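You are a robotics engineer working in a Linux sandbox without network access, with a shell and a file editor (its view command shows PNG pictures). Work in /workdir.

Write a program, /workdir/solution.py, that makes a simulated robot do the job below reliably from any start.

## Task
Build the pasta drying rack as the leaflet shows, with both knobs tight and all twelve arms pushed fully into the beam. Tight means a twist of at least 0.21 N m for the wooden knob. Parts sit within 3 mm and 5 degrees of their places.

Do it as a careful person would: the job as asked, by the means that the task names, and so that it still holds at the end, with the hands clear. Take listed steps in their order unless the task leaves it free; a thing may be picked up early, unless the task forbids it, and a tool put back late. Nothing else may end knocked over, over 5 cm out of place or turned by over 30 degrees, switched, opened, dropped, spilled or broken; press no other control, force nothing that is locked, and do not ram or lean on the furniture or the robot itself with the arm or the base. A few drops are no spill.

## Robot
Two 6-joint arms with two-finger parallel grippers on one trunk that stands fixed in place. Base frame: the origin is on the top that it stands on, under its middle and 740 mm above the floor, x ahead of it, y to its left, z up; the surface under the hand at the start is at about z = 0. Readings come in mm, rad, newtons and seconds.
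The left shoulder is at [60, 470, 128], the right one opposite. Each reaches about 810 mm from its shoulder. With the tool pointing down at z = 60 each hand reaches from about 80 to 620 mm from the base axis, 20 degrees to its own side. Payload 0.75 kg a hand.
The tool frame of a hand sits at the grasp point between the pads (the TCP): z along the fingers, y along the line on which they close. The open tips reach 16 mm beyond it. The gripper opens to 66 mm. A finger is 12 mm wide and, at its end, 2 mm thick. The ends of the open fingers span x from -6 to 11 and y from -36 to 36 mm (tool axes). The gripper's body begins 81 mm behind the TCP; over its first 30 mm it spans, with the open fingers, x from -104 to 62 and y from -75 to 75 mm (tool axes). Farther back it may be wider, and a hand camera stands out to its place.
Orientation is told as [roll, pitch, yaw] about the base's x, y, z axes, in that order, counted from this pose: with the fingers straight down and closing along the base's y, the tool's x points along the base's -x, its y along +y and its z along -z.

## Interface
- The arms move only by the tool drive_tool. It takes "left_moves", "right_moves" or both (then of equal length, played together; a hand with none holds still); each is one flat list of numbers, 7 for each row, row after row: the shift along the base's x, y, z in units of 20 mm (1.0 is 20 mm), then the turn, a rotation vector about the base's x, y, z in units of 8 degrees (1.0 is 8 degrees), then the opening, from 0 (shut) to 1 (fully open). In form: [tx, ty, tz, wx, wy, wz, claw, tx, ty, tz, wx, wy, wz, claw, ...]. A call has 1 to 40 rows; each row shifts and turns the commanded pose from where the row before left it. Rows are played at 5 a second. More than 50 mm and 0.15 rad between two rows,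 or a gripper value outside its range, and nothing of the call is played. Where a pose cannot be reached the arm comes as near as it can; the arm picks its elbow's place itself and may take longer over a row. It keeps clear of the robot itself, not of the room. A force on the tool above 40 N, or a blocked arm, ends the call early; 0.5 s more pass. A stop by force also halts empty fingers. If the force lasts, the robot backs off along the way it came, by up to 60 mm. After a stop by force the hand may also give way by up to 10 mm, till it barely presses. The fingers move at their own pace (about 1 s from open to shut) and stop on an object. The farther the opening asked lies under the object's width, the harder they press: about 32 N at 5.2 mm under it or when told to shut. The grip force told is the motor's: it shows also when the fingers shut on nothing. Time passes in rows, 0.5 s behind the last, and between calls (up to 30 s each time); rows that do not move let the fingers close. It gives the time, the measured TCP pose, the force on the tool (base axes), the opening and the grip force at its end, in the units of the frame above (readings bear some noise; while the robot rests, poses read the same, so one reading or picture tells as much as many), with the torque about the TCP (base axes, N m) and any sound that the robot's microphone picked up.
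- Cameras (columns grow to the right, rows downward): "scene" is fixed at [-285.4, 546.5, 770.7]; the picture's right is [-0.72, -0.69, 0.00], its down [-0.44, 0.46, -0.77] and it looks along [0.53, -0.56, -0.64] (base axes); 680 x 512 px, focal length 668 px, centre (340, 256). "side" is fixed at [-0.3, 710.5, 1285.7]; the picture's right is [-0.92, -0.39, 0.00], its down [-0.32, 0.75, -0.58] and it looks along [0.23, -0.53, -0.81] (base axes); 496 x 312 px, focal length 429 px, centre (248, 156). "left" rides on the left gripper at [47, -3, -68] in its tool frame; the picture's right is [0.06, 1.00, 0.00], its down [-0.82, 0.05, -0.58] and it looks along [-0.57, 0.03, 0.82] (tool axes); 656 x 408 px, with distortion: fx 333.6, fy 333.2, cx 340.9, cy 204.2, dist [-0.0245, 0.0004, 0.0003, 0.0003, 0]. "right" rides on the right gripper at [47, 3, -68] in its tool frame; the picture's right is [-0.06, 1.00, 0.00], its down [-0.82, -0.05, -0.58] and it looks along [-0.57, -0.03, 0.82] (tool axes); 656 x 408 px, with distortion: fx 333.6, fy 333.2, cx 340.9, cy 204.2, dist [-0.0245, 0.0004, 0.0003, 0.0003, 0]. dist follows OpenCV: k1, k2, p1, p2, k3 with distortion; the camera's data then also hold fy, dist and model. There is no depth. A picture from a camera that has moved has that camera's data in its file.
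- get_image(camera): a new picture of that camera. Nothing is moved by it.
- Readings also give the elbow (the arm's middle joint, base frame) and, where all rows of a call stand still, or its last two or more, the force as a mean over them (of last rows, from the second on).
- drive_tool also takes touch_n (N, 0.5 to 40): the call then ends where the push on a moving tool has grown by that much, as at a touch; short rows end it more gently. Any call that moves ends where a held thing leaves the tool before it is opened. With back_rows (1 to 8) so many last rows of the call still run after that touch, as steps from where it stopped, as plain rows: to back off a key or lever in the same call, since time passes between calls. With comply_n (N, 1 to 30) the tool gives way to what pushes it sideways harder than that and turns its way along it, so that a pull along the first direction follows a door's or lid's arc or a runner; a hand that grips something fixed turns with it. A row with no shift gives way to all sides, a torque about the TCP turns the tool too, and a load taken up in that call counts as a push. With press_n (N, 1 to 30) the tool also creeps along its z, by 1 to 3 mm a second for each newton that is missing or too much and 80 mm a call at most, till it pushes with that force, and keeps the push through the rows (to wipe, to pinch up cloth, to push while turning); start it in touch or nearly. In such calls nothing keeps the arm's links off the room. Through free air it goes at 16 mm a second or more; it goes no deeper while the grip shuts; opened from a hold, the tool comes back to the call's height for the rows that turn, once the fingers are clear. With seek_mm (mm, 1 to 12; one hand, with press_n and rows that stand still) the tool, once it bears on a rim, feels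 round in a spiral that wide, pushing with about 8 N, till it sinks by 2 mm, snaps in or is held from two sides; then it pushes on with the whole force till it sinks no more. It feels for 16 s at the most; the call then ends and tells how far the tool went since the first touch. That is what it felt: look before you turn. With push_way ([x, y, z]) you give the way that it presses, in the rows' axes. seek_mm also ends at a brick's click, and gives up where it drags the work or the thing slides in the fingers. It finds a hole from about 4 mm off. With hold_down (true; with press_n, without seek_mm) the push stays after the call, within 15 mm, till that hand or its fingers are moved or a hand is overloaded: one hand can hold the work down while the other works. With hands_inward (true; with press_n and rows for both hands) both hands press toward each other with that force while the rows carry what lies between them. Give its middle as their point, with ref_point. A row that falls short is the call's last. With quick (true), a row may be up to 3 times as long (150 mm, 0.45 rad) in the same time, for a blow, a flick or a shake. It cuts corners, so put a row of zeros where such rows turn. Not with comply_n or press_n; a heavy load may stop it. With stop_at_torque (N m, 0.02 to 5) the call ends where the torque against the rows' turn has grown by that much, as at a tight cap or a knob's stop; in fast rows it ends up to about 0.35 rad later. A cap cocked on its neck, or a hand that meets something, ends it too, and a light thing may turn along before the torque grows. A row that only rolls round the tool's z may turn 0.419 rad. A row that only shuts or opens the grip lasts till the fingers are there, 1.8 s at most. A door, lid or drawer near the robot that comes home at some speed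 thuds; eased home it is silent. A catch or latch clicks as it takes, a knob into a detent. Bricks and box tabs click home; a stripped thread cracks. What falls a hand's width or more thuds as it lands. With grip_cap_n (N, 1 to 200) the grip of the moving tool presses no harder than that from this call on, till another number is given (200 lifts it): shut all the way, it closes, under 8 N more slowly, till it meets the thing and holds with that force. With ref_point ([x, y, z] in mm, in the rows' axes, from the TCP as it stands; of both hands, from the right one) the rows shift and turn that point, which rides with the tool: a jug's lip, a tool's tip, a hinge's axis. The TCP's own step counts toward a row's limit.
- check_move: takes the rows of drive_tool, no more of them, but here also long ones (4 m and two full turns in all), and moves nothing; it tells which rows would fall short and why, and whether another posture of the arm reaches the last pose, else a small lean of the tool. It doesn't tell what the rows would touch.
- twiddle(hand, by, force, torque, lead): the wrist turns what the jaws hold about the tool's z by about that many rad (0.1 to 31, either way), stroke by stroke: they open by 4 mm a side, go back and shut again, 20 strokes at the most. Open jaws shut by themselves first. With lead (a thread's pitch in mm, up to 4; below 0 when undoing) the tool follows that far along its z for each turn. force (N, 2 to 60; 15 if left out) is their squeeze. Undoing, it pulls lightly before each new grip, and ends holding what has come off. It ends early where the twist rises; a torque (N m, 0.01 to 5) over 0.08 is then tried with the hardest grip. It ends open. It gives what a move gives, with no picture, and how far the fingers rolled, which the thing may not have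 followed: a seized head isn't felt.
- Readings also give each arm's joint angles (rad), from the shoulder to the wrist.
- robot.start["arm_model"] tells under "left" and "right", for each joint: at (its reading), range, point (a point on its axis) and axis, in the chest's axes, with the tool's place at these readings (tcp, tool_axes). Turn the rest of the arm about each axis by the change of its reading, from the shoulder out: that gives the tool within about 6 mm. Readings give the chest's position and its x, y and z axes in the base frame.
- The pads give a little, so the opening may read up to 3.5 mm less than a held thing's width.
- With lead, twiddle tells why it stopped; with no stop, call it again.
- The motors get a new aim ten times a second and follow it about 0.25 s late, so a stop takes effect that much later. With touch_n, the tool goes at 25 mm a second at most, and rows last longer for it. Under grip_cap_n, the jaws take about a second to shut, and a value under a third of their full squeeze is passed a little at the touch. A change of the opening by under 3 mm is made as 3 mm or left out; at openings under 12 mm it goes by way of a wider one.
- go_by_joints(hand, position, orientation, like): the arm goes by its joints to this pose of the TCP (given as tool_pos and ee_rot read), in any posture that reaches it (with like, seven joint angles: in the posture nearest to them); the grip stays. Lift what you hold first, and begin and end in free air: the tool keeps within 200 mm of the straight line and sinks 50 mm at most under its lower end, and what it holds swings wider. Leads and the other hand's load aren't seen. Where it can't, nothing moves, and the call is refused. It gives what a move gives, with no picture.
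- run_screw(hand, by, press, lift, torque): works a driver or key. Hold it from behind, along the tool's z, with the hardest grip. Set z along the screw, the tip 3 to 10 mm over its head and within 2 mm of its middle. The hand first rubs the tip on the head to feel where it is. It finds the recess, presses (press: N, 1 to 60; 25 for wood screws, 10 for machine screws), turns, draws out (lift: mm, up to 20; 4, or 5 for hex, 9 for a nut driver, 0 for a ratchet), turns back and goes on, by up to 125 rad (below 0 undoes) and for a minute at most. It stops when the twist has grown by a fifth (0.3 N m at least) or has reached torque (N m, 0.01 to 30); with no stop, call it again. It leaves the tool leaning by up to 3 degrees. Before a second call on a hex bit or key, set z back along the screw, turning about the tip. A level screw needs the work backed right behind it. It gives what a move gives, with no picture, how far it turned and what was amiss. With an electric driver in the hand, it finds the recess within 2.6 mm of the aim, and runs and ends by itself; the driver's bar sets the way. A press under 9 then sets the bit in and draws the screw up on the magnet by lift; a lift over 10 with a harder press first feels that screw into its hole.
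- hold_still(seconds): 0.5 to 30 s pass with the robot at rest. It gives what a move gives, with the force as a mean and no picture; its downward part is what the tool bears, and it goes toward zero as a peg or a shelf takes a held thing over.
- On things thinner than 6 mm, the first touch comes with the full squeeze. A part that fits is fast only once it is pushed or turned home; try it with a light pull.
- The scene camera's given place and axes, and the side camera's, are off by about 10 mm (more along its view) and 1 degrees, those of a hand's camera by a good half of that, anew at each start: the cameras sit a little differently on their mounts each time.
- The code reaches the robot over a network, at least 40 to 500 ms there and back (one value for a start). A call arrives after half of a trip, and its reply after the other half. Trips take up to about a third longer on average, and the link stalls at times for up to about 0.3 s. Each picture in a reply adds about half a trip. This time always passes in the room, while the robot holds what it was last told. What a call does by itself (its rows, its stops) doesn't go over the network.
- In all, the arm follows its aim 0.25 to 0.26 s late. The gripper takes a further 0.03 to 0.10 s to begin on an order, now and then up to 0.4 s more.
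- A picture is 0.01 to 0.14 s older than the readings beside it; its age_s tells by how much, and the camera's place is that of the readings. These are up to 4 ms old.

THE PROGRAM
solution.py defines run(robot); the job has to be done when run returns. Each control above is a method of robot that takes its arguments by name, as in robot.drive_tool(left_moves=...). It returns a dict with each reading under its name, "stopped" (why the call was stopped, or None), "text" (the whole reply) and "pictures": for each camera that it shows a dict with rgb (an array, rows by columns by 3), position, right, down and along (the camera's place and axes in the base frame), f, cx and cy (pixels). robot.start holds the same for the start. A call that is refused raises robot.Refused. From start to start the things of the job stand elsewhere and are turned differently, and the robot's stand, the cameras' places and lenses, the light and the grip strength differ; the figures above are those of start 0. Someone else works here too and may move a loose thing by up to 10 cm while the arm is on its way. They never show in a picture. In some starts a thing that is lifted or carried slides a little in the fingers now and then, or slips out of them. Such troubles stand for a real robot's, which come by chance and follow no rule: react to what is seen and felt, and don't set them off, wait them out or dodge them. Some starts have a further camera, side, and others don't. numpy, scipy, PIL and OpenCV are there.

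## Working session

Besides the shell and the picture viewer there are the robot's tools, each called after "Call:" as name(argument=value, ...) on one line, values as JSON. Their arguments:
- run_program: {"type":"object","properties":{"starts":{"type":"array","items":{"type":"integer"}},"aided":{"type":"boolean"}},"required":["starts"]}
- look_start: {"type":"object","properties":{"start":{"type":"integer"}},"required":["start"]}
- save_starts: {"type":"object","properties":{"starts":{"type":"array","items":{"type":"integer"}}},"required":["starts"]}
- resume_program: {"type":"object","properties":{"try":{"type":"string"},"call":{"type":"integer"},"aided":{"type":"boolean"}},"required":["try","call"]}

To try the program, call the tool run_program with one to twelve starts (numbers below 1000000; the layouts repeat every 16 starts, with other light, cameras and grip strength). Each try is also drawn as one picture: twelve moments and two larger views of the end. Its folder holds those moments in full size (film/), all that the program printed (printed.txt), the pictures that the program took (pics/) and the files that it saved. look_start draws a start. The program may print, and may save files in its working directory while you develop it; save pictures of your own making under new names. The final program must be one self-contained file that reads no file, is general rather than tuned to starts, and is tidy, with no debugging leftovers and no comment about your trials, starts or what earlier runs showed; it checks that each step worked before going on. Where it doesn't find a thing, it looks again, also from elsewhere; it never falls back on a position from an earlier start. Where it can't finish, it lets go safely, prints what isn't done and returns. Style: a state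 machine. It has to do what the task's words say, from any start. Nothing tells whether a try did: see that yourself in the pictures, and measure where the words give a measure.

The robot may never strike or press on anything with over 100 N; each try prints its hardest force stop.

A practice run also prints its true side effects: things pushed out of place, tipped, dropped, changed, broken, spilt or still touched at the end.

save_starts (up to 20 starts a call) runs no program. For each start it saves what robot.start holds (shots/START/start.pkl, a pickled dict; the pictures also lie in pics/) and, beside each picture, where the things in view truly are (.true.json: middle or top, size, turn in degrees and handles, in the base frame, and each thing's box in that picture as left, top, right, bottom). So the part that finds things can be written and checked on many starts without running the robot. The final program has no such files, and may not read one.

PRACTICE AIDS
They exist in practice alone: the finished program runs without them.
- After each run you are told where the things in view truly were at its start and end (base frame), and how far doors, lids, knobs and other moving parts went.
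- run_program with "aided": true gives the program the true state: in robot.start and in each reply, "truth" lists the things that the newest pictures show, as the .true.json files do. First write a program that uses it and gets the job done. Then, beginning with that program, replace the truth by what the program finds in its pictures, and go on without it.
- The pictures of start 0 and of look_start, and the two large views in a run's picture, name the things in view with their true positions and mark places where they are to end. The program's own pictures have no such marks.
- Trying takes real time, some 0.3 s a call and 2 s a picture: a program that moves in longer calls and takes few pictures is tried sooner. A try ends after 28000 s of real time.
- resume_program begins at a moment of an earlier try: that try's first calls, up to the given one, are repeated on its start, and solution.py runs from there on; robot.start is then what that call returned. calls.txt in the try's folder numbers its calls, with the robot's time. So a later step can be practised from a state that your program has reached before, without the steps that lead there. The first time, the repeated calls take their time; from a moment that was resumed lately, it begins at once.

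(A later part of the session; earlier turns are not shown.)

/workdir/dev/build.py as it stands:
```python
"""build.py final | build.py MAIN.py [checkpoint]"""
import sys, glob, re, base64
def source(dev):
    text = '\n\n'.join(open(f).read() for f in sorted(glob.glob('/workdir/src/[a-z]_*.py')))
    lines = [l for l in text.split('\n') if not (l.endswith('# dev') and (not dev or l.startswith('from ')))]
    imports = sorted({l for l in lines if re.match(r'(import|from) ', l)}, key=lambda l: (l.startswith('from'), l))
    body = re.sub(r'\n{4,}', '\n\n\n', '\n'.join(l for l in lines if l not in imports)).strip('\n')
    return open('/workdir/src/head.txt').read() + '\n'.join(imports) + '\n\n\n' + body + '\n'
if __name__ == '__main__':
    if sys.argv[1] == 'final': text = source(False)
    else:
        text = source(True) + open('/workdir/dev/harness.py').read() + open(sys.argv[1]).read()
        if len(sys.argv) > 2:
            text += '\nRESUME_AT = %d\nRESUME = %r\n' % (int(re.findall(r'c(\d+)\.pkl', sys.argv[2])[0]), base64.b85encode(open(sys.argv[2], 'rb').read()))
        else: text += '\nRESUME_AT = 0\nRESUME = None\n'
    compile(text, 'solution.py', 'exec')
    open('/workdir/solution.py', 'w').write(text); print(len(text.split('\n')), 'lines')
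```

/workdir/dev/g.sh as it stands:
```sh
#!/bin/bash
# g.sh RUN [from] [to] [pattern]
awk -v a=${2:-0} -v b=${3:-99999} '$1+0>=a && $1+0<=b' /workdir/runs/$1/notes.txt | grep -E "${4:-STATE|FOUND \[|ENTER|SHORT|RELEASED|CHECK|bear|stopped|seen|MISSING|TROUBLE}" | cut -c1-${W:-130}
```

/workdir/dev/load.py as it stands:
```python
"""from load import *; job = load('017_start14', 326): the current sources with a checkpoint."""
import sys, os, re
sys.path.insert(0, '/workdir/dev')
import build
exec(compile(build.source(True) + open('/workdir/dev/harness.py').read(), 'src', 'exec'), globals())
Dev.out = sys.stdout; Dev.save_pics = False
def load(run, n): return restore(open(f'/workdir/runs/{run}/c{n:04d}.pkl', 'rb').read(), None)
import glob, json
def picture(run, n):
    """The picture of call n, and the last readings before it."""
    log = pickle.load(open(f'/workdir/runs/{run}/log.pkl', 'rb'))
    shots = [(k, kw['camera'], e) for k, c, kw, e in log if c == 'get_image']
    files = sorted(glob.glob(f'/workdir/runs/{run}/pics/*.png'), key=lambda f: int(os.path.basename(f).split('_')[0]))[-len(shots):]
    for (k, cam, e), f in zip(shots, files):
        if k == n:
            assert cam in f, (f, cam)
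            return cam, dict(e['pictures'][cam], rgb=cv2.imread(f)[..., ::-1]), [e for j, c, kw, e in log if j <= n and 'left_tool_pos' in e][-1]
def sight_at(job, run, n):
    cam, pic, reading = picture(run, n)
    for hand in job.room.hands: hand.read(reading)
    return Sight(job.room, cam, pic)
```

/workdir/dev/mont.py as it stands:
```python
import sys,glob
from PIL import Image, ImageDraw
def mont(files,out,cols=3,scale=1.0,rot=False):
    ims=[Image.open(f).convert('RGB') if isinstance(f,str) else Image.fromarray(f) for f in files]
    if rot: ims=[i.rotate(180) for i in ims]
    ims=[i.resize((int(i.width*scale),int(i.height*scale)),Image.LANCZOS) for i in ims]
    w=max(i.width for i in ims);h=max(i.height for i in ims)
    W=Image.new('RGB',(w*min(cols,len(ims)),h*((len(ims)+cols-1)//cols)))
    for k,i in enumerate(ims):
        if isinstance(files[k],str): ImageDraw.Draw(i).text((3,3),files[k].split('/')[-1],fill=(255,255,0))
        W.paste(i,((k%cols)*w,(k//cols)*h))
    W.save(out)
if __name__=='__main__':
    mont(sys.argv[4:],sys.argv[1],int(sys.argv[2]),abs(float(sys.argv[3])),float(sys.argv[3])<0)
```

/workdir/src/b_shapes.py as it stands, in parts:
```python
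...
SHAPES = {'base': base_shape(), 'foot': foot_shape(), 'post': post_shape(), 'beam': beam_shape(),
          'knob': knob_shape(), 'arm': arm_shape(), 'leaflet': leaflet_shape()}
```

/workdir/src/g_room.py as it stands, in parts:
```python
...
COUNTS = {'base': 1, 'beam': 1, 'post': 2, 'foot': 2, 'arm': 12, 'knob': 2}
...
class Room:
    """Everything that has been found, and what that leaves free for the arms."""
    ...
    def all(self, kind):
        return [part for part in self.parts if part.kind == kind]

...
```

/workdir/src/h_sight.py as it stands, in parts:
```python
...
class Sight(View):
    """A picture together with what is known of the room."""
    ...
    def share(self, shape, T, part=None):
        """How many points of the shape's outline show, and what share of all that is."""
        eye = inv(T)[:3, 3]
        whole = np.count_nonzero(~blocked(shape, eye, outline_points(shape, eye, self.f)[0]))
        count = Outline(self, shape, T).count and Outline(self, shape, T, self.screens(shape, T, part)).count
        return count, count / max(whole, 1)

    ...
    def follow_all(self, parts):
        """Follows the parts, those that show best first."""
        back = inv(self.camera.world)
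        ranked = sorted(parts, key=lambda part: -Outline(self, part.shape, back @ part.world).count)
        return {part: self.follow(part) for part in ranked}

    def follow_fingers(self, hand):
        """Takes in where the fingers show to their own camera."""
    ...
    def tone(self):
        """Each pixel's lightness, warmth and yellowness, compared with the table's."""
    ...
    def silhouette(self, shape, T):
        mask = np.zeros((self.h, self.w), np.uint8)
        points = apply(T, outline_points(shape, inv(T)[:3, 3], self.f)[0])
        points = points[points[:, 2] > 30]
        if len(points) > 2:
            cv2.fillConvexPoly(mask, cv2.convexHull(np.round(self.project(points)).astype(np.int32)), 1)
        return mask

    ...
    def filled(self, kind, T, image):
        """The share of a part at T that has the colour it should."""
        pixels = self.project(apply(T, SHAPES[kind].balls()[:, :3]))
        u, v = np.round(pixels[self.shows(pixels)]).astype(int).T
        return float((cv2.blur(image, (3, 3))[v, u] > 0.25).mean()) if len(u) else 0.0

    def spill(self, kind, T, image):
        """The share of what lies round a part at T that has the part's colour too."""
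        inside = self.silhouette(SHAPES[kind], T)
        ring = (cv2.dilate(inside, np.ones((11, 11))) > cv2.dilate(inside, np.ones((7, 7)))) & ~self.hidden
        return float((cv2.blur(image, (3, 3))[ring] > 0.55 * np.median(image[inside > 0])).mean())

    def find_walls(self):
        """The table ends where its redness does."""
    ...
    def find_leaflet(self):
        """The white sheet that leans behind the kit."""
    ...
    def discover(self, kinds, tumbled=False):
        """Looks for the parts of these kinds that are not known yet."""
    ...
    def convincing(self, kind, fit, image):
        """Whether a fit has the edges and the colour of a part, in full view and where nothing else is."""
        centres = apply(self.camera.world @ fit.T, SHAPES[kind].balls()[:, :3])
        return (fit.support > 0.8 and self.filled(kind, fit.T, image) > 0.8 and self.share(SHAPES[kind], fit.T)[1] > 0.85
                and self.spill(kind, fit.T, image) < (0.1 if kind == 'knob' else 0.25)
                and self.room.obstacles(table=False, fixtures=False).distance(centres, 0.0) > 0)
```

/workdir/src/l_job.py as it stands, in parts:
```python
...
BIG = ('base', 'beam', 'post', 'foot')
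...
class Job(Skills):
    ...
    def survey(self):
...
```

Call:
resume_program(try="027_start14", call=755)

```text
start 14: the program ran to its end; ended at 1301 s after 50 calls; force stops 0; side effects: pr beam is still touched; picture: runs/030_start14/film.png
truly, at the start (base frame, mm): rack base middle [316.0, -107.0, 15.0], turned 100.0 degrees; cross foot middle [282.0, 63.0, 15.0], turned -5.0 degrees; rack post middle [367.0, -6.0, 15.0], turned -91.0 degrees; cross foot middle [331.0, -337.0, 15.0], turned -3.0 degrees; rack post middle [379.0, -258.0, 15.0], turned -90.0 degrees; rack beam middle [301.0, 151.0, 13.0], turned 90.0 degrees; drying arm middle [262.0, 286.0, 19.0], turned -92.0 degrees; drying arm middle [302.0, 284.0, 19.0], turned -92.0 degrees; drying arm middle [342.0, 283.0, 19.0], turned -92.0 degrees; drying arm middle [382.0, 281.0, 19.0], turned -92.0 degrees; drying arm middle [422.0, 279.0, 19.0], turned -92.0 degrees; drying arm middle [462.0, 278.0, 19.0], turned -92.0 degrees; drying arm middle [253.0, -504.0, 19.0], turned -100.0 degrees; drying arm middle [292.0, -511.0, 19.0], turned -100.0 degrees; drying arm middle [332.0, -518.0, 19.0], turned -100.0 degrees; drying arm middle [371.0, -524.0, 19.0], turned -100.0 degrees
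truly, at the end (base frame, mm): rack base middle [237.0, -74.0, 18.0], turned 96.0 degrees; cross foot middle [133.0, -86.0, 19.0], turned -84.0 degrees; rack post middle [191.0, -66.0, 141.0], turned -84.0 degrees; cross foot middle [342.0, -62.0, 19.0], turned -84.0 degrees; rack post middle [281.0, -56.0, 141.0], turned 6.0 degrees; rack beam middle [235.0, -51.0, 245.0], turned -84.0 degrees; drying arm middle [262.0, 286.0, 19.0], turned -92.0 degrees; drying arm middle [295.0, 19.0, 23.0], turned 95.0 degrees; drying arm middle [250.0, 28.0, 233.0], turned 96.0 degrees; drying arm middle [205.0, 22.0, 233.0], turned 95.0 degrees; drying arm middle [113.0, 12.0, 233.0], turned 96.0 degrees; drying arm middle [158.0, 17.0, 233.0], turned 96.0 degrees; drying arm middle [253.0, -504.0, 19.0], turned -100.0 degrees; drying arm middle [292.0, -511.0, 19.0], turned -100.0 degrees; drying arm middle [332.0, -518.0, 19.0], turned -100.0 degrees; drying arm middle [371.0, -524.0, 19.0], turned -100.0 degrees
calls 805 real 104 s, cpu 4 s
```

```bash
cd /workdir; W=190 dev/g.sh 030_start14 760 9999 "AT|TROUBLE|MISS|Error|stopped|heard|follow.*NO|meet|reach" | head -70
```

```text
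763   follow left post 12 n53 s0.73 NO  [-0.1 -2.3 -1.2 | 0.4 0.0 0.1] chi 35
776 AT 3 [-0.2   1.07  2.06] [ 5.63 -2.28  1.31] 3.3 [-2.9 13.4  0.1] [ -3.4 -13.9  -2. ]
777 AT 6 [-0.36 -0.98  2.89] [5.17 0.94 5.77] -1.9 [-1.  14.2  2.7] [  0.5 -18.1   0.1]
778 AT 9 [-1.26 -4.75  3.8 ] [-4.11 11.36 10.38] -16.1 [-2.3 16.8 -1.1] [ -2.9 -20.9  -3.2]
779 AT 11 [-2.19 -7.55  4.71] [-9.6  20.04 15.72] -27.6 [ 2.6 12.7  2.1] [  2.8 -16.    2.9]
784 drive_tool {'left_moves': 1} t1254.3 p[298.7, -10.4, 254.1] F[3.1, -4.7, 2.0] M[0.16, -0.05, 0.02] gap26.5 heard: thud
791   follow left arm 27 n90 s0.41 NO  [0.3 -0.3 -0.4 | 0.0 0.3 -0.0] chi 1
791 AT [-0.1 -0.8 -3.9 | -0.0 3.3 -0.7]
791 AT [-0.1 -1.0 -3.7 | -0.0 3.3 -0.9]
791 AT [-1.3 -1.9 -3.7 | -0.0 3.3 -1.7]
791 AT [0.5 -0.3 -4.6 | -0.0 4.0 -0.4]
791 AT [-1.0 -0.2 -2.7 | -0.0 2.3 -0.2]
```

View /workdir/tmp/a.png

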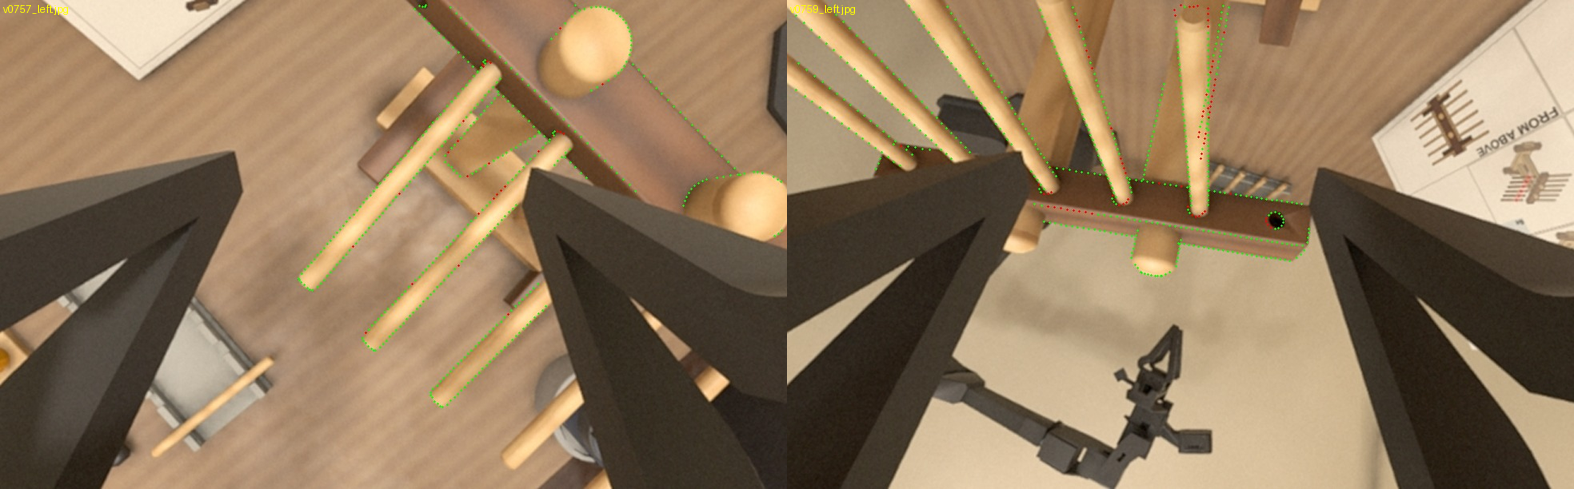

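```bash
cd /workdir; for s in 0 1 5 14; do echo "== $s"; grep -E "candidate|FOUND \[" runs/015_start$s/notes.txt | grep -v "FOUND$" | grep -v knob | awk '$0 !~ /share 0.[0-7]/' | cut -c1-110 | head -14; done
```

```text
== 0
6   candidate right arm [ 307. -483.   19.] s0.75 fill 0.80 spill 0.00 share 0.86 
8   candidate right arm [ 364. -647.   19.] s0.79 fill 1.00 spill 0.99 share 1.00 
8   candidate right arm [ 421. -536.   19.] s1.00 fill 1.00 spill 0.38 share 1.00 
10   candidate right arm [ 603. -646.   19.] s0.95 fill 1.00 spill 0.53 share 1.00 
15   candidate left arm [346. 216.  19.] s0.73 fill 0.70 spill 0.28 share 0.80 
19   candidate left arm [711. 248.  19.] s0.76 fill 1.00 spill 0.54 share 0.91 
21   candidate left arm [233. 274.  19.] s0.98 fill 1.00 spill 0.34 share 1.00 
22 FOUND [1, 1, 2, 2, 9, 2] 699.3555969380993 -628.0
== 1
6   candidate right arm [ 359. -448.   19.] s0.73 fill 0.60 spill 0.01 share 0.88 
8   candidate right arm [ 316. -629.   19.] s0.96 fill 0.91 spill 0.50 share 0.96 
10   candidate right arm [ 582. -635.   19.] s1.00 fill 0.91 spill 0.52 share 0.94 
10   candidate right arm [ 708. -542.   19.] s0.86 fill 1.00 spill 0.54 share 0.95 
19   candidate left arm [708. 288.  19.] s0.80 fill 0.00 spill 0.66 share 0.86 
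19   candidate left arm [568.  82.  19.] s0.77 fill 0.27 spill 0.62 share 0.91 
19   candidate left arm [703. 196.  19.] s0.70 fill 1.00 spill 0.50 share 0.84 
22 FOUND [1, 1, 2, 2, 12, 2] 701.3789568252743 -620.0
== 5
2   candidate right arm [370. -65.  19.] s0.84 fill 0.00 spill 0.50 share 0.98 
6   candidate right arm [ 275. -500.   19.] s0.89 fill 0.89 spill 0.00 share 0.82 
8   candidate right arm [ 420. -688.   19.] s0.82 fill 1.00 spill 0.54 share 1.00 
8   candidate right arm [ 520. -688.   19.] s0.82 fill 1.00 spill 0.55 share 1.00 
8   candidate right arm [ 632. -690.   19.] s0.86 fill 0.91 spill 0.54 share 1.00 
10   candidate right arm [ 430. -690.   19.] s0.85 fill 1.00 spill 0.55 share 1.00 
10   candidate right arm [ 530. -690.   19.] s0.81 fill 1.00 spill 0.54 share 0.99 
13   candidate left arm [310. -62.  19.] s0.77 fill 0.40 spill 0.56 share 0.88 
15   candidate left arm [372. 217.  19.] s0.96 fill 1.00 spill 0.48 share 0.95 
15   candidate left arm [285. -60.  19.] s0.86 fill 0.64 spill 0.43 share 0.90 
19   candidate left arm [492. 245.  19.] s0.80 fill 0.80 spill 0.00 share 0.93 
22 FOUND [1, 1, 1, 2, 10, 2] 752.875041239543 -676.0
== 14
8   candidate right arm [ 322. -629.   19.] s0.70 fill 1.00 spill 0.73 share 0.97 
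10   candidate right arm [ 579. -635.   19.] s0.96 fill 1.00 spill 0.53 share 1.00 
19   candidate left arm [749. 260.  19.] s0.74 fill 0.00 spill 0.54 share 0.92 
21   candidate left arm [261. 292.  19.] s0.99 fill 1.00 spill 0.31 share 1.00 
22 FOUND [1, 1, 2, 2, 11, 2] 747.0495019011646 -616.0
```

```bash
cd /workdir; ls runs/015_start14/v00[0-2]* runs/015_start5/v00[0-2]* | tr '\n' ' '; python3 dev/mont.py tmp/a.png 4 0.42 $(ls runs/015_start14/v00[0-2]*jpg | grep -v v0000 | head -12)
```

```text
runs/015_start14/v0000_right.jpg runs/015_start14/v0000_scene.jpg runs/015_start14/v0002_right.jpg runs/015_start14/v0004_right.jpg runs/015_start14/v0006_right.jpg runs/015_start14/v0008_right.jpg runs/015_start14/v0010_right.jpg runs/015_start14/v0011_left.jpg runs/015_start14/v0013_left.jpg runs/015_start14/v0015_left.jpg runs/015_start14/v0017_left.jpg runs/015_start14/v0019_left.jpg runs/015_start14/v0021_left.jpg runs/015_start14/v0024_right.jpg runs/015_start14/v0028_right.jpg runs/015_start5/v0000_right.jpg runs/015_start5/v0000_scene.jpg runs/015_start5/v0002_right.jpg runs/015_start5/v0004_right.jpg runs/015_start5/v0006_right.jpg runs/015_start5/v0008_right.jpg runs/015_start5/v0010_right.jpg runs/015_start5/v0011_left.jpg runs/015_start5/v0013_left.jpg runs/015_start5/v0015_left.jpg runs/015_start5/v0017_left.jpg runs/015_start5/v0019_left.jpg runs/015_start5/v0021_left.jpg runs/015_start5/v0024_right.jpg runs/015_start5/v0026_right.jpg 
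```

View /workdir/tmp/a.png

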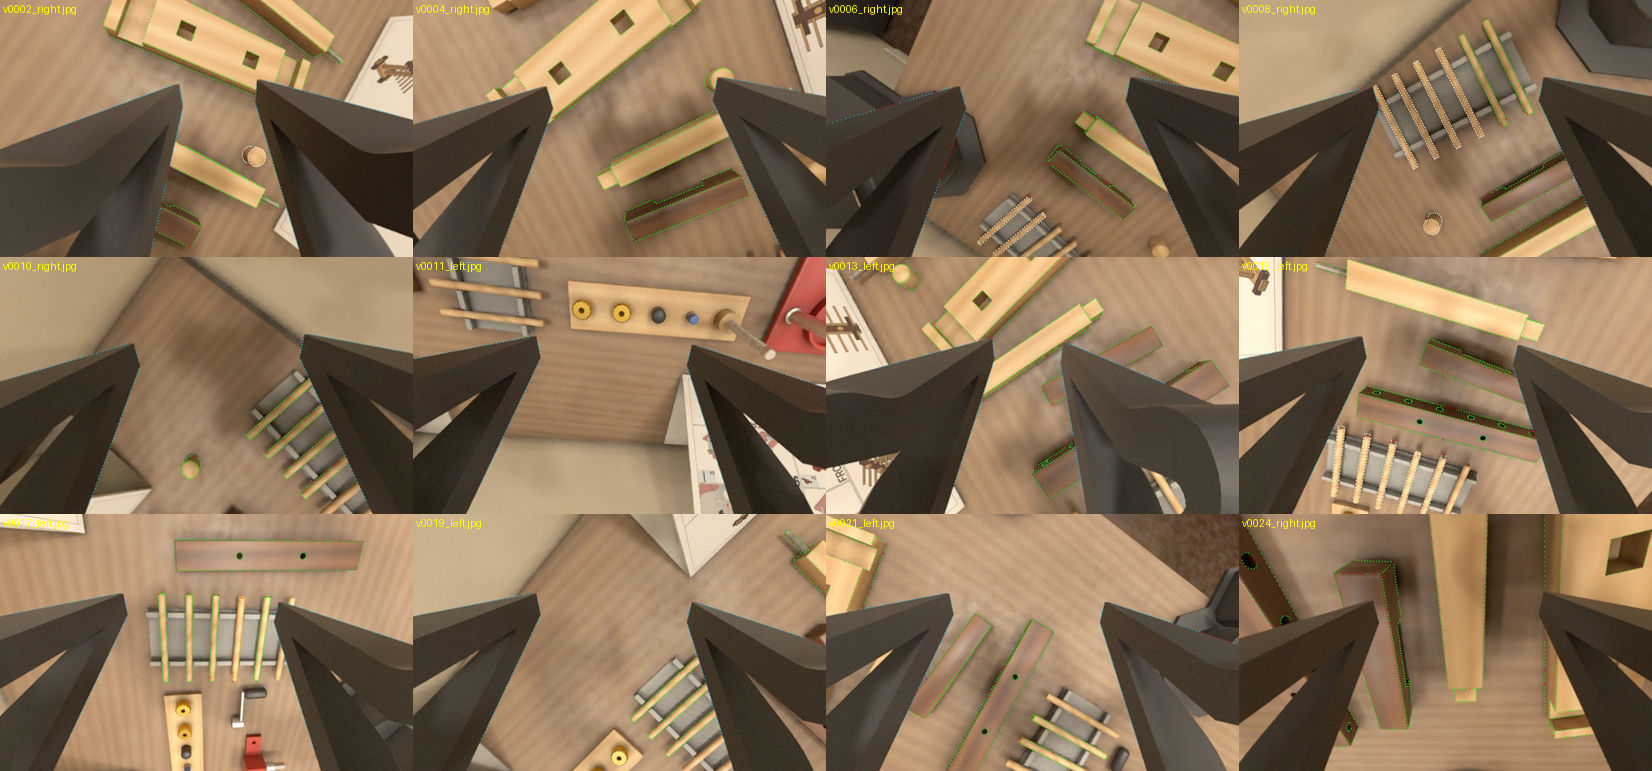

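```bash
cd /workdir; cat > dev/t20.py <<'EOF'
"""Replays the pictures of a survey."""
from load import *
import load as L
def stats(v, kind, T):
    inside = v.silhouette(SHAPES[kind], T); core = (cv2.erode(inside, np.ones((3, 3))) > 0) & ~v.hidden
    if not core.any(): return ''
    tones = [np.median(t[core]) for t in v.tone()]
    return 'L %.2f W %.2f Y %.3f' % tuple(tones)
def note(what, *a):
    if what == 'candidate':
        v, kind, fit, rest, image = a; ok = fit.count and v.convincing(kind, fit, image)
        if fit.support > .75 and v.share(SHAPES[kind], fit.T)[1] > .7 and (ok and '-q' not in sys.argv or not ok):
            print(n, v.name, kind, rest[:3, 3].round(), 's%.2f fill %.2f spill %.2f share %.2f' % (fit.support, v.filled(kind, fit.T, image), v.spill(kind, fit.T, image) if v.spill.__code__.co_argcount == 4 else v.spill(kind, fit.T), v.share(SHAPES[kind], fit.T)[1]), stats(v, kind, fit.T), 'FOUND' * bool(ok))
L.note = note
for run in sys.argv[1:]:
    if run[0] == '-': continue
    start = pickle.load(open(f'/workdir/shots/{run.split("start")[1]}/start.pkl', 'rb')); room = Room(start); n = 0
    scene = Sight(room, 'scene', start['pictures']['scene']); scene.find_leaflet(); scene.discover(BIG); scene.find_walls()
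    for hand in room.hands: Sight(room, hand.name, start['pictures'][hand.name]).follow_fingers(hand)
    for n, c, kw, e in pickle.load(open(f'/workdir/runs/{run}/log.pkl', 'rb'))[:22]:
        if c == 'get_image':
            s = sight_at(types.SimpleNamespace(room=room), run, n); s.follow_fingers(room.hands[s.name == 'right']); s.follow_all(room.parts); s.discover(COUNTS)
    print('==', run, [len(room.all(k)) for k in COUNTS])
EOF
cd dev; python3 t20.py 015_start0 015_start5 015_start14 | cut -c1-120
```

```text
0 scene base [ 317. -150.   15.] s1.00 fill 0.92 spill 0.10 share 1.00 L 0.38 W 0.15 Y 0.031 FOUND
0 scene beam [329. 124.  13.] s0.94 fill 1.00 spill 0.02 share 1.00 L -0.22 W 0.11 Y -0.054 FOUND
0 scene post [271. -39.  15.] s0.99 fill 0.86 spill 0.01 share 1.00 L 0.21 W 0.16 Y 0.029 FOUND
0 scene post [ 289. -229.   15.] s0.98 fill 0.86 spill 0.00 share 0.96 L 0.10 W 0.14 Y 0.041 FOUND
0 scene foot [309.  67.  15.] s0.99 fill 1.00 spill 0.00 share 1.00 L -0.32 W 0.11 Y -0.054 FOUND
0 scene foot [ 274. -332.   15.] s0.97 fill 1.00 spill 0.00 share 1.00 L -0.66 W 0.20 Y -0.050 FOUND
4 right knob [ 124. -324.   11.] s1.00 fill 1.00 spill 0.00 share 0.84 L 0.12 W 0.23 Y 0.027 
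6 right arm [ 262. -519.   19.] s0.98 fill 1.00 spill 0.00 share 0.90 L 0.26 W 0.15 Y 0.026 FOUND
6 right knob [ 131. -322.   11.] s0.98 fill 1.00 spill 0.00 share 1.00 L 0.33 W 0.17 Y 0.029 FOUND
8 right arm [ 339. -529.   19.] s1.00 fill 1.00 spill 0.11 share 1.00 L 0.21 W 0.17 Y 0.028 FOUND
8 right arm [ 378. -532.   19.] s1.00 fill 1.00 spill 0.21 share 1.00 L 0.10 W 0.18 Y 0.030 FOUND
8 right arm [ 366. -647.   19.] s0.79 fill 1.00 spill 0.99 share 1.00 L -0.13 W -0.18 Y 0.038 
8 right arm [ 299. -525.   19.] s0.98 fill 1.00 spill 0.16 share 1.00 L 0.08 W 0.20 Y 0.022 FOUND
8 right arm [ 421. -536.   19.] s1.00 fill 1.00 spill 0.38 share 1.00 L -0.07 W 0.22 Y 0.027 
8 right arm [ 461. -539.   19.] s1.00 fill 1.00 spill 0.15 share 0.73 L 0.11 W 0.17 Y 0.022 
8 right knob [ 559. -374.   11.] s0.95 fill 1.00 spill 0.00 share 1.00 L 0.24 W 0.19 Y 0.026 FOUND
10 right arm [ 486. -647.   19.] s0.98 fill 1.00 spill 0.63 share 0.75 L -0.47 W -0.13 Y 0.044 
10 right arm [ 605. -646.   19.] s0.95 fill 1.00 spill 0.53 share 1.00 L -0.54 W -0.12 Y 0.045 
17 left arm [270. 270.  19.] s0.99 fill 1.00 spill 0.00 share 0.92 L 0.36 W 0.13 Y 0.041 FOUND
17 left arm [310. 267.  19.] s0.99 fill 1.00 spill 0.00 share 1.00 L 0.34 W 0.14 Y 0.041 FOUND
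17 left arm [353. 263.  19.] s0.99 fill 1.00 spill 0.06 share 1.00 L 0.22 W 0.17 Y 0.034 FOUND
17 left arm [432. 256.  19.] s0.98 fill 1.00 spill 0.09 share 1.00 L 0.20 W 0.16 Y 0.034 FOUND
17 left arm [392. 260.  19.] s0.98 fill 1.00 spill 0.15 share 1.00 L 0.08 W 0.19 Y 0.025 FOUND
19 left arm [711. 250.  19.] s0.75 fill 1.00 spill 0.54 share 0.91 L -0.22 W -0.08 Y 0.038 
21 left arm [233. 274.  19.] s0.99 fill 1.00 spill 0.34 share 1.00 L 0.01 W 0.19 Y 0.029 
== 015_start0 [1, 1, 2, 2, 9, 2]
0 scene base [ 240. -201.   15.] s0.99 fill 0.98 spill 0.01 share 1.00 L 0.33 W 0.13 Y 0.030 FOUND
0 scene post [ 304. -304.   15.] s0.99 fill 0.93 spill 0.00 share 1.00 L 0.05 W 0.16 Y 0.034 FOUND
0 scene foot [ 286. -361.   15.] s0.97 fill 1.00 spill 0.00 share 0.90 L -0.75 W 0.26 Y -0.042 FOUND
0 scene foot [136. -54.  15.] s0.99 fill 1.00 spill 0.00 share 1.00 L -0.41 W 0.15 Y -0.050 FOUND
2 right post [394. -70.  15.] s0.87 fill 0.80 spill 0.00 share 0.74 L 0.45 W 0.08 Y 0.035 
2 right arm [370. -65.  19.] s0.83 fill 0.00 spill 0.50 share 0.98 L -0.53 W 0.30 Y -0.001 
6 right arm [ 275. -500.   19.] s0.90 fill 0.89 spill 0.00 share 0.82 L 0.25 W 0.11 Y 0.027 
6 right knob [ 402. -508.   11.] s0.78 fill 0.00 spill 0.47 share 0.76 L 0.07 W -0.34 Y 0.023 
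8 right arm [ 352. -540.   19.] s1.00 fill 1.00 spill 0.00 share 1.00 L 0.30 W 0.16 Y 0.035 FOUND
8 right arm [ 275. -538.   19.] s1.00 fill 1.00 spill 0.00 share 1.00 L 0.27 W 0.19 Y 0.029 FOUND
8 right arm [ 315. -540.   19.] s0.99 fill 1.00 spill 0.00 share 1.00 L 0.30 W 0.17 Y 0.028 FOUND
8 right arm [ 392. -543.   19.] s1.00 fill 1.00 spill 0.14 share 1.00 L 0.20 W 0.18 Y 0.034 FOUND
8 right arm [ 435. -543.   19.] s1.00 fill 1.00 spill 0.06 share 1.00 L 0.20 W 0.18 Y 0.028 FOUND
8 right arm [ 420. -688.   19.] s0.84 fill 1.00 spill 0.54 share 1.00 L -0.37 W -0.18 Y 0.037 
8 right arm [ 522. -690.   19.] s0.81 fill 1.00 spill 0.60 share 1.00 L -0.12 W -0.18 Y 0.041 
8 right arm [ 635. -690.   19.] s0.85 fill 1.00 spill 0.56 share 1.00 L -0.42 W -0.16 Y 0.036 
8 right knob [ 535. -413.   11.] s1.00 fill 1.00 spill 0.00 share 1.00 L 0.35 W 0.19 Y 0.034 FOUND
10 right arm [ 540. -688.   19.] s0.82 fill 1.00 spill 0.52 share 0.99 L -0.50 W -0.15 Y 0.040 
10 right arm [ 425. -688.   19.] s0.86 fill 1.00 spill 0.53 share 0.93 L -0.50 W -0.15 Y 0.040 
10 right arm [ 472. -533.   19.] s1.00 fill 1.00 spill 0.25 share 0.74 L 0.13 W 0.23 Y 0.027 
10 right knob [ 635. -628.   11.] s1.00 fill 1.00 spill 0.00 share 1.00 L 0.26 W 0.24 Y 0.030 FOUND
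13 left post [354. -74.  15.] s0.89 fill 1.00 spill 0.00 share 0.73 L 0.36 W 0.13 Y 0.037 
13 left arm [312. -65.  19.] s0.76 fill 0.30 spill 0.56 share 0.87 L -0.35 W 0.32 Y 0.015 
15 left beam [375.  85.  13.] s1.00 fill 1.00 spill 0.00 share 0.90 L -0.13 W 0.02 Y -0.038 FOUND
15 left arm [292. 200.  19.] s0.88 fill 1.00 spill 0.02 share 0.89 L 0.45 W 0.15 Y 0.054 FOUND
15 left arm [332. 210.  19.] s0.93 fill 1.00 spill 0.22 share 0.93 L 0.29 W 0.18 Y 0.050 FOUND
15 left arm [372. 215.  19.] s0.96 fill 1.00 spill 0.49 share 0.95 L 0.17 W 0.21 Y 0.038 
15 left arm [285. -63.  19.] s0.86 fill 0.73 spill 0.44 share 0.90 L -0.45 W 0.39 Y 0.022 
17 left arm [452. 210.  19.] s0.96 fill 1.00 spill 0.01 share 1.00 L 0.25 W 0.15 Y 0.044 FOUND
17 left arm [370. 210.  19.] s0.98 fill 1.00 spill 0.02 share 1.00 L 0.25 W 0.15 Y 0.047 FOUND
17 left arm [412. 210.  19.] s0.93 fill 1.00 spill 0.00 share 1.00 L 0.27 W 0.15 Y 0.044 FOUND
17 left arm [492. 212.  19.] s0.99 fill 1.00 spill 0.01 share 0.73 L 0.31 W 0.14 Y 0.051 
19 left arm [492. 245.  19.] s0.80 fill 0.80 spill 0.00 share 0.93 L 0.26 W 0.14 Y 0.039 
== 015_start5 [1, 1, 1, 2, 10, 2]
0 scene base [ 320. -107.   15.] s1.00 fill 1.00 spill 0.01 share 1.00 L 0.38 W 0.12 Y 0.041 FOUND
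0 scene beam [291. 156.  13.] s0.89 fill 1.00 spill 0.00 share 1.00 L -0.13 W 0.02 Y -0.046 FOUND
0 scene post [352.  -4.  15.] s0.98 fill 0.93 spill 0.00 share 1.00 L 0.41 W 0.12 Y 0.039 FOUND
0 scene post [ 372. -256.   15.] s0.97 fill 1.00 spill 0.05 share 1.00 L 0.34 W 0.13 Y 0.047 FOUND
0 scene foot [274.  70.  15.] s0.99 fill 1.00 spill 0.00 share 1.00 L -0.26 W 0.09 Y -0.049 FOUND
0 scene foot [ 324. -326.   15.] s0.98 fill 1.00 spill 0.00 share 1.00 L -0.50 W 0.18 Y -0.047 FOUND
2 right knob [ 441. -201.   11.] s0.94 fill 1.00 spill 0.00 share 1.00 L 0.24 W 0.15 Y 0.039 FOUND
6 right arm [ 256. -499.   19.] s0.94 fill 1.00 spill 0.00 share 1.00 L 0.26 W 0.10 Y 0.045 FOUND
6 right arm [ 296. -506.   19.] s1.00 fill 1.00 spill 0.00 share 0.89 L 0.24 W 0.11 Y 0.042 FOUND
8 right arm [ 456. -529.   19.] s1.00 fill 1.00 spill 0.02 share 0.86 L 0.22 W 0.13 Y 0.036 FOUND
8 right arm [ 335. -513.   19.] s1.00 fill 1.00 spill 0.12 share 1.00 L 0.15 W 0.16 Y 0.039 FOUND
8 right arm [ 419. -634.   19.] s0.91 fill 1.00 spill 0.60 share 0.72 L -0.48 W -0.17 Y 0.032 
8 right arm [ 377. -520.   19.] s1.00 fill 1.00 spill 0.19 share 1.00 L 0.11 W 0.16 Y 0.039 FOUND
8 right arm [ 417. -525.   19.] s1.00 fill 1.00 spill 0.15 share 1.00 L 0.04 W 0.17 Y 0.028 FOUND
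8 right arm [ 325. -628.   19.] s0.97 fill 1.00 spill 0.48 share 0.93 L -0.49 W -0.17 Y 0.033 
8 right knob [ 509. -359.   11.] s0.93 fill 1.00 spill 0.00 share 1.00 L 0.26 W 0.18 Y 0.035 FOUND
10 right arm [ 576. -634.   19.] s0.97 fill 1.00 spill 0.50 share 0.97 L -0.66 W -0.11 Y 0.036 
15 left arm [341. 286.  19.] s0.98 fill 1.00 spill 0.04 share 0.95 L 0.39 W 0.08 Y 0.076 FOUND
15 left arm [421. 286.  19.] s0.98 fill 1.00 spill 0.02 share 1.00 L 0.36 W 0.12 Y 0.064 FOUND
15 left arm [381. 289.  19.] s0.95 fill 1.00 spill 0.05 share 1.00 L 0.37 W 0.11 Y 0.067 FOUND
15 left arm [299. 274.  19.] s0.94 fill 1.00 spill 0.01 share 0.87 L 0.38 W 0.10 Y 0.072 FOUND
15 left arm [461. 286.  19.] s0.97 fill 1.00 spill 0.02 share 1.00 L 0.38 W 0.12 Y 0.070 FOUND
15 left arm [259. 276.  19.] s0.96 fill 1.00 spill 0.33 share 0.79 L 0.26 W 0.16 Y 0.049 
17 left arm [478. 300.  19.] s0.92 fill 0.00 spill 0.61 share 0.71 L 0.11 W 0.16 Y 0.037 
21 left arm [259. 291.  19.] s0.99 fill 1.00 spill 0.32 share 1.00 L 0.11 W 0.16 Y 0.035 
== 015_start14 [1, 1, 2, 2, 11, 2]
```

```bash
cd /workdir; ls; ls src dev; wc -l src/*; cat src/head.txt; cat src/a_geometry.py src/b_shapes.py
```

```text
dev
pics
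runs
shots
solution.py
src
start0
tmp
dev:
build.py
crop.py
dry.py
e1.py
e10.py
e11.py
e12.py
e13.py
e14.py
e15.py
e16.py
e17.py
e18.py
e19.py
e2.py
e20.py
e3.py
e4.py
e5.py
e6.py
e7.py
e8.py
e9.py
edit.py
entry.py
g.sh
harness.py
kin.py
load.py
m.py
mont.py
notes.py
t.py
t1.py
t10.py
t11.py
t12.py
t13.py
t14.py
t15.py
t16.py
t17.py
t18.py
t19.py
t2.py
t20.py
t3.py
t4.py
t5.py
t6.py
t7.py
t8.py
t9.py
util.py

src:
a_geometry.py
b_shapes.py
c_match.py
d_arm.py
e_belief.py
f_hand.py
g_room.py
h_sight.py
head.txt
i_motion.py
j_plan.py
k_skills.py
l_job.py
   101 src/a_geometry.py
   146 src/b_shapes.py
   245 src/c_match.py
    53 src/d_arm.py
   124 src/e_belief.py
   169 src/f_hand.py
   164 src/g_room.py
   262 src/h_sight.py
     1 src/head.txt
   119 src/i_motion.py
   283 src/j_plan.py
   260 src/k_skills.py
   175 src/l_job.py
  2102 total
"""Builds the pasta drying rack."""
import cv2
import numpy as np
from scipy.spatial.transform import Rotation


# ---------------------------------------------------------------- geometry

EX, EY, EZ = np.eye(3)
DEG = np.pi / 180
norm = np.linalg.norm


def rx(a):
    c, s = np.cos(a), np.sin(a)
    return np.array([[1, 0, 0], [0, c, -s], [0, s, c]])


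def ry(a):
    c, s = np.cos(a), np.sin(a)
    return np.array([[c, 0, s], [0, 1, 0], [-s, 0, c]])


def rz(a):
    c, s = np.cos(a), np.sin(a)
    return np.array([[c, -s, 0], [s, c, 0], [0, 0, 1]])


def rvec(R):
    axis = 0.5 * np.array([R[2, 1] - R[1, 2], R[0, 2] - R[2, 0], R[1, 0] - R[0, 1]])
    s, c = np.sqrt(axis @ axis), 0.5 * (R[0, 0] + R[1, 1] + R[2, 2] - 1)
    if c < -0.99:
        return Rotation.from_matrix(R).as_rotvec()
    return axis if s < 1e-9 else axis * (np.arctan2(s, c) / s)


def rmat(v):
    return cv2.Rodrigues(np.array(v, float))[0]


def skew(v):
    return np.array([[0, -v[2], v[1]], [v[2], 0, -v[0]], [-v[1], v[0], 0]])


def unit(v):
    return np.asarray(v, float) / max(norm(v), 1e-9)


def wrap(a, period=2 * np.pi):
    return (a + period / 2) % period - period / 2


def pose(R=None, p=(0, 0, 0)):
    T = np.eye(4)
    if R is not None:
        T[:3, :3] = R
    T[:3, 3] = p
    return T


def shift(x=0.0, y=0.0, z=0.0):
    return pose(None, (x, y, z))


def inv(T):
    return pose(T[:3, :3].T, -T[:3, :3].T @ T[:3, 3])


def apply(T, points):
    return np.asarray(points, float) @ T[:3, :3].T + T[:3, 3]


def step(xi):
    """The pose change that a six-vector (shift, rotation vector) stands for."""
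    return pose(rmat(xi[3:]), xi[:3])


def between(A, B):
    """The six-vector, in the axes of pose A, that leads from A to B."""
    return np.concatenate([A[:3, :3].T @ (B[:3, 3] - A[:3, 3]), rvec(A[:3, :3].T @ B[:3, :3])])


def adjoint(T):
    """Carries small six-vectors from the axes of T to those that T is given in."""
    A = np.zeros((6, 6))
    A[:3, :3] = A[3:, 3:] = T[:3, :3]
    A[:3, 3:] = skew(T[:3, 3]) @ T[:3, :3]
    return A


def spread(mm, degrees):
    """A pose covariance from standard deviations."""
    return np.diag(np.concatenate([np.ones(3) * mm, np.ones(3) * degrees * DEG]) ** 2)


def about(T, covariance):
    """A pose covariance given at T, in the axes that T is given in."""
    return adjoint(T) @ covariance @ adjoint(T).T


def heading(T):
    return np.arctan2(T[1, 0], T[0, 0])
from a_geometry import *  # dev


# ---------------------------------------------------------------- the parts' shapes

class Shape:
    """Edges to look for, and solids that hide things, in a part's own axes."""

    def __init__(self):
        self.lines = []   # from, to, the normals of the two faces, the way to the darker side
        self.rings = []   # centre, outward axis, radius, the slopes of the two faces, whether it rims a dark hole
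        self.cones = []   # from, to, the radius at either
        self.rods = []    # from, to, radius
        self.boxes = []   # low corner, high corner

    def line(self, a, b, n1, n2, dark=(0, 0, 0)):
        self.lines.append(np.array([a, b, n1, n2, dark], float))

    def box(self, low, high):
        self.boxes.append(np.array([low, high], float))

    def prism(self, outline, half):
        """Edges of a counter-clockwise (x, z) outline drawn out along y."""
        points = [np.array([x, 0, z], float) for x, z in outline]
        sides = list(zip(points, points[1:] + points[:1]))
        normals = [unit(np.cross(EY, b - a)) for a, b in sides]
        for i, (a, b) in enumerate(sides):
            self.line(a - half * EY, a + half * EY, normals[i], normals[i - 1])
            for s in (-1, 1):
                self.line(a + s * half * EY, b + s * half * EY, normals[i], s * EY)

    def block(self, x0, x1, half, z0, z1):
        self.prism([(x0, z0), (x1, z0), (x1, z1), (x0, z1)], half)
        self.box((x0, -half, z0), (x1, half, z1))

    def ring(self, centre, axis, radius, slopes=(0, 90), hole=False):
        self.rings.append((np.array(centre, float), np.array(axis, float), radius, np.multiply(slopes, DEG), hole))

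    def rod(self, a, b, radius, bevel):
        a, b = np.array(a, float), np.array(b, float)
        self.rods.append((a, b, radius))
        self.cones.append((a, b, radius, radius))
        self.ring(a, unit(a - b), radius - bevel)
        self.ring(b, unit(b - a), radius - bevel)

    def balls(self):
        """Rows of x, y, z and radius that roughly fill the shape."""
        out = []
        for low, high in self.boxes:
            radius = min(high - low) / 2
            counts = np.ceil((high - low - 2 * radius) / (1.6 * radius) - 0.01).astype(int) + 1
            grid = np.meshgrid(*[np.linspace(a + radius, b - radius, n) for a, b, n in zip(low, high, counts)])
            out += [(*p, 1.25 * radius) for p in np.reshape(grid, (3, -1)).T]
        for a, b, radius in self.rods:
            inset = min(radius, norm(b - a) / 2) * unit(b - a)
            out += [(*p, 1.2 * radius) for p in np.linspace(a + inset, b - inset, int(norm(b - a) / 14) + 1)]
        return np.array(out)


# Long parts lie along their own x. Outer sizes are those that show, a little inside the rounded edges.
SLOT_X, POST_X = 105.0, 46.0
ARM_XS = (-115.0, -69.0, -23.0, 23.0, 69.0, 115.0)
TENON, STUD = 22.0, 40.0


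def base_shape():
    s = Shape()
    a, b, end, m = SLOT_X - 15.35, SLOT_X + 15.2, 134.2, 10.05
    s.prism([(-end, -14.3), (end, -14.3), (end, 15), (b, 15), (b, 0.4), (a, 0.4), (a, 15),
             (-a, 15), (-a, 0.4), (-b, 0.4), (-b, 15), (-end, 15)], 34.7)
    for x0, x1, top in ((-end, end, 0.4), (-a, a, 15), (b, end, 15), (-end, -b, 15)):
        s.box((x0, -34.7, -14.3), (x1, 34.7, top))
    for x in (-POST_X, POST_X):
        for out in (EX, EY, -EX, -EY):
            middle, along = np.array([x, 0, 15]) + m * out, np.cross(EZ, out)
            s.line(middle - m * along, middle + m * along, EZ, EZ, -out)
    return s


def foot_shape():
    s = Shape()
    n, end, low, high = 35.4, 79.7, -14.3, 14.7
    s.prism([(-end, low), (-n, low), (-n, -0.6), (n, -0.6), (n, low), (end, low), (end, high), (-end, high)], 14.55)
    for x0, x1, bottom in ((-end, end, -0.6), (-end, -n, low), (n, end, low)):
        s.box((x0, -14.55, bottom), (x1, 14.55, high))
    return s


def post_shape():
    s = Shape()
    s.block(-99.7, 99.7, 14.7, -14.7, 14.7)
    s.block(-100 - TENON, -99.7, 9.85, -9.85, 9.85)
    s.rod((99.7, 0, 0), (99.7 + STUD, 0, 0), 3.8, 0.7)
    return s


def beam_shape():
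    s = Shape()
    s.block(-134.7, 134.7, 19.45, -12.7, 12.4)
    for side in (-1, 1):
        for x in (-POST_X, POST_X):
            s.ring((x, 0, 12.9 * side), side * EZ, 4.35, hole=True)
        for x in ARM_XS:
            s.ring((x, 20.2 * side, 0), side * EY, 4.95, hole=True)
    return s


def knob_shape():
    s = Shape()
    s.rods.append((-11 * EZ, 11 * EZ, 14.0))
    s.cones += [(-11 * EZ, 9.5 * EZ, 14.0, 14.0), (11.5 * EZ, 16.8 * EZ, 13.2, 7.0)]
    s.ring(-11 * EZ, -EZ, 13.9)
    for z, radius, slopes in ((9.5, 14.0, (0, 22)), (11.5, 13.2, (22, 49)), (16.8, 7.0, (49, 90))):
        s.ring(z * EZ, EZ, radius, slopes)
    return s


def arm_shape():
    s = Shape()
    s.rod((-75, 0, 0), (75, 0, 0), 4.9, 0.4)
    return s


def leaflet_shape():
    """The sheet, leaning back from its lower edge."""
    s = Shape()
    half, top = 210 * EY, np.array([148.5, 0, 257])
    front = unit(np.cross(top, EY))
    for a, b, dark in ((-half, half, -top), (half, half + top, EY), (-half, top - half, -EY), (top - half, top + half, top)):
        s.line(a + 2 * EZ, b + 2 * EZ, front, front, dark)
    return s


def finger_shape(gap):
    """The straight edges that the fingers show to their own camera, in tool axes."""
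    s = Shape()
    for side in (-1, 1):
        for a, b, dark in (((8.78, 1.85, 15.4), (16.99, 20.39, -26.1), (0, -side, -1)),
                           ((0.0, -0.05, 15.85), (7.8, -0.05, 15.85), (0, side, 0)),
                           ((-1.36, -0.06, 15.4), (-19.12, 4.93, -33.1), (0, side, 0))):
            s.line(*[(x, side * (gap / 2 + y), z) for x, y, z in (a, b)], EX, EX, dark)
    return s


SHAPES = {'base': base_shape(), 'foot': foot_shape(), 'post': post_shape(), 'beam': beam_shape(),
          'knob': knob_shape(), 'arm': arm_shape(), 'leaflet': leaflet_shape()}
```

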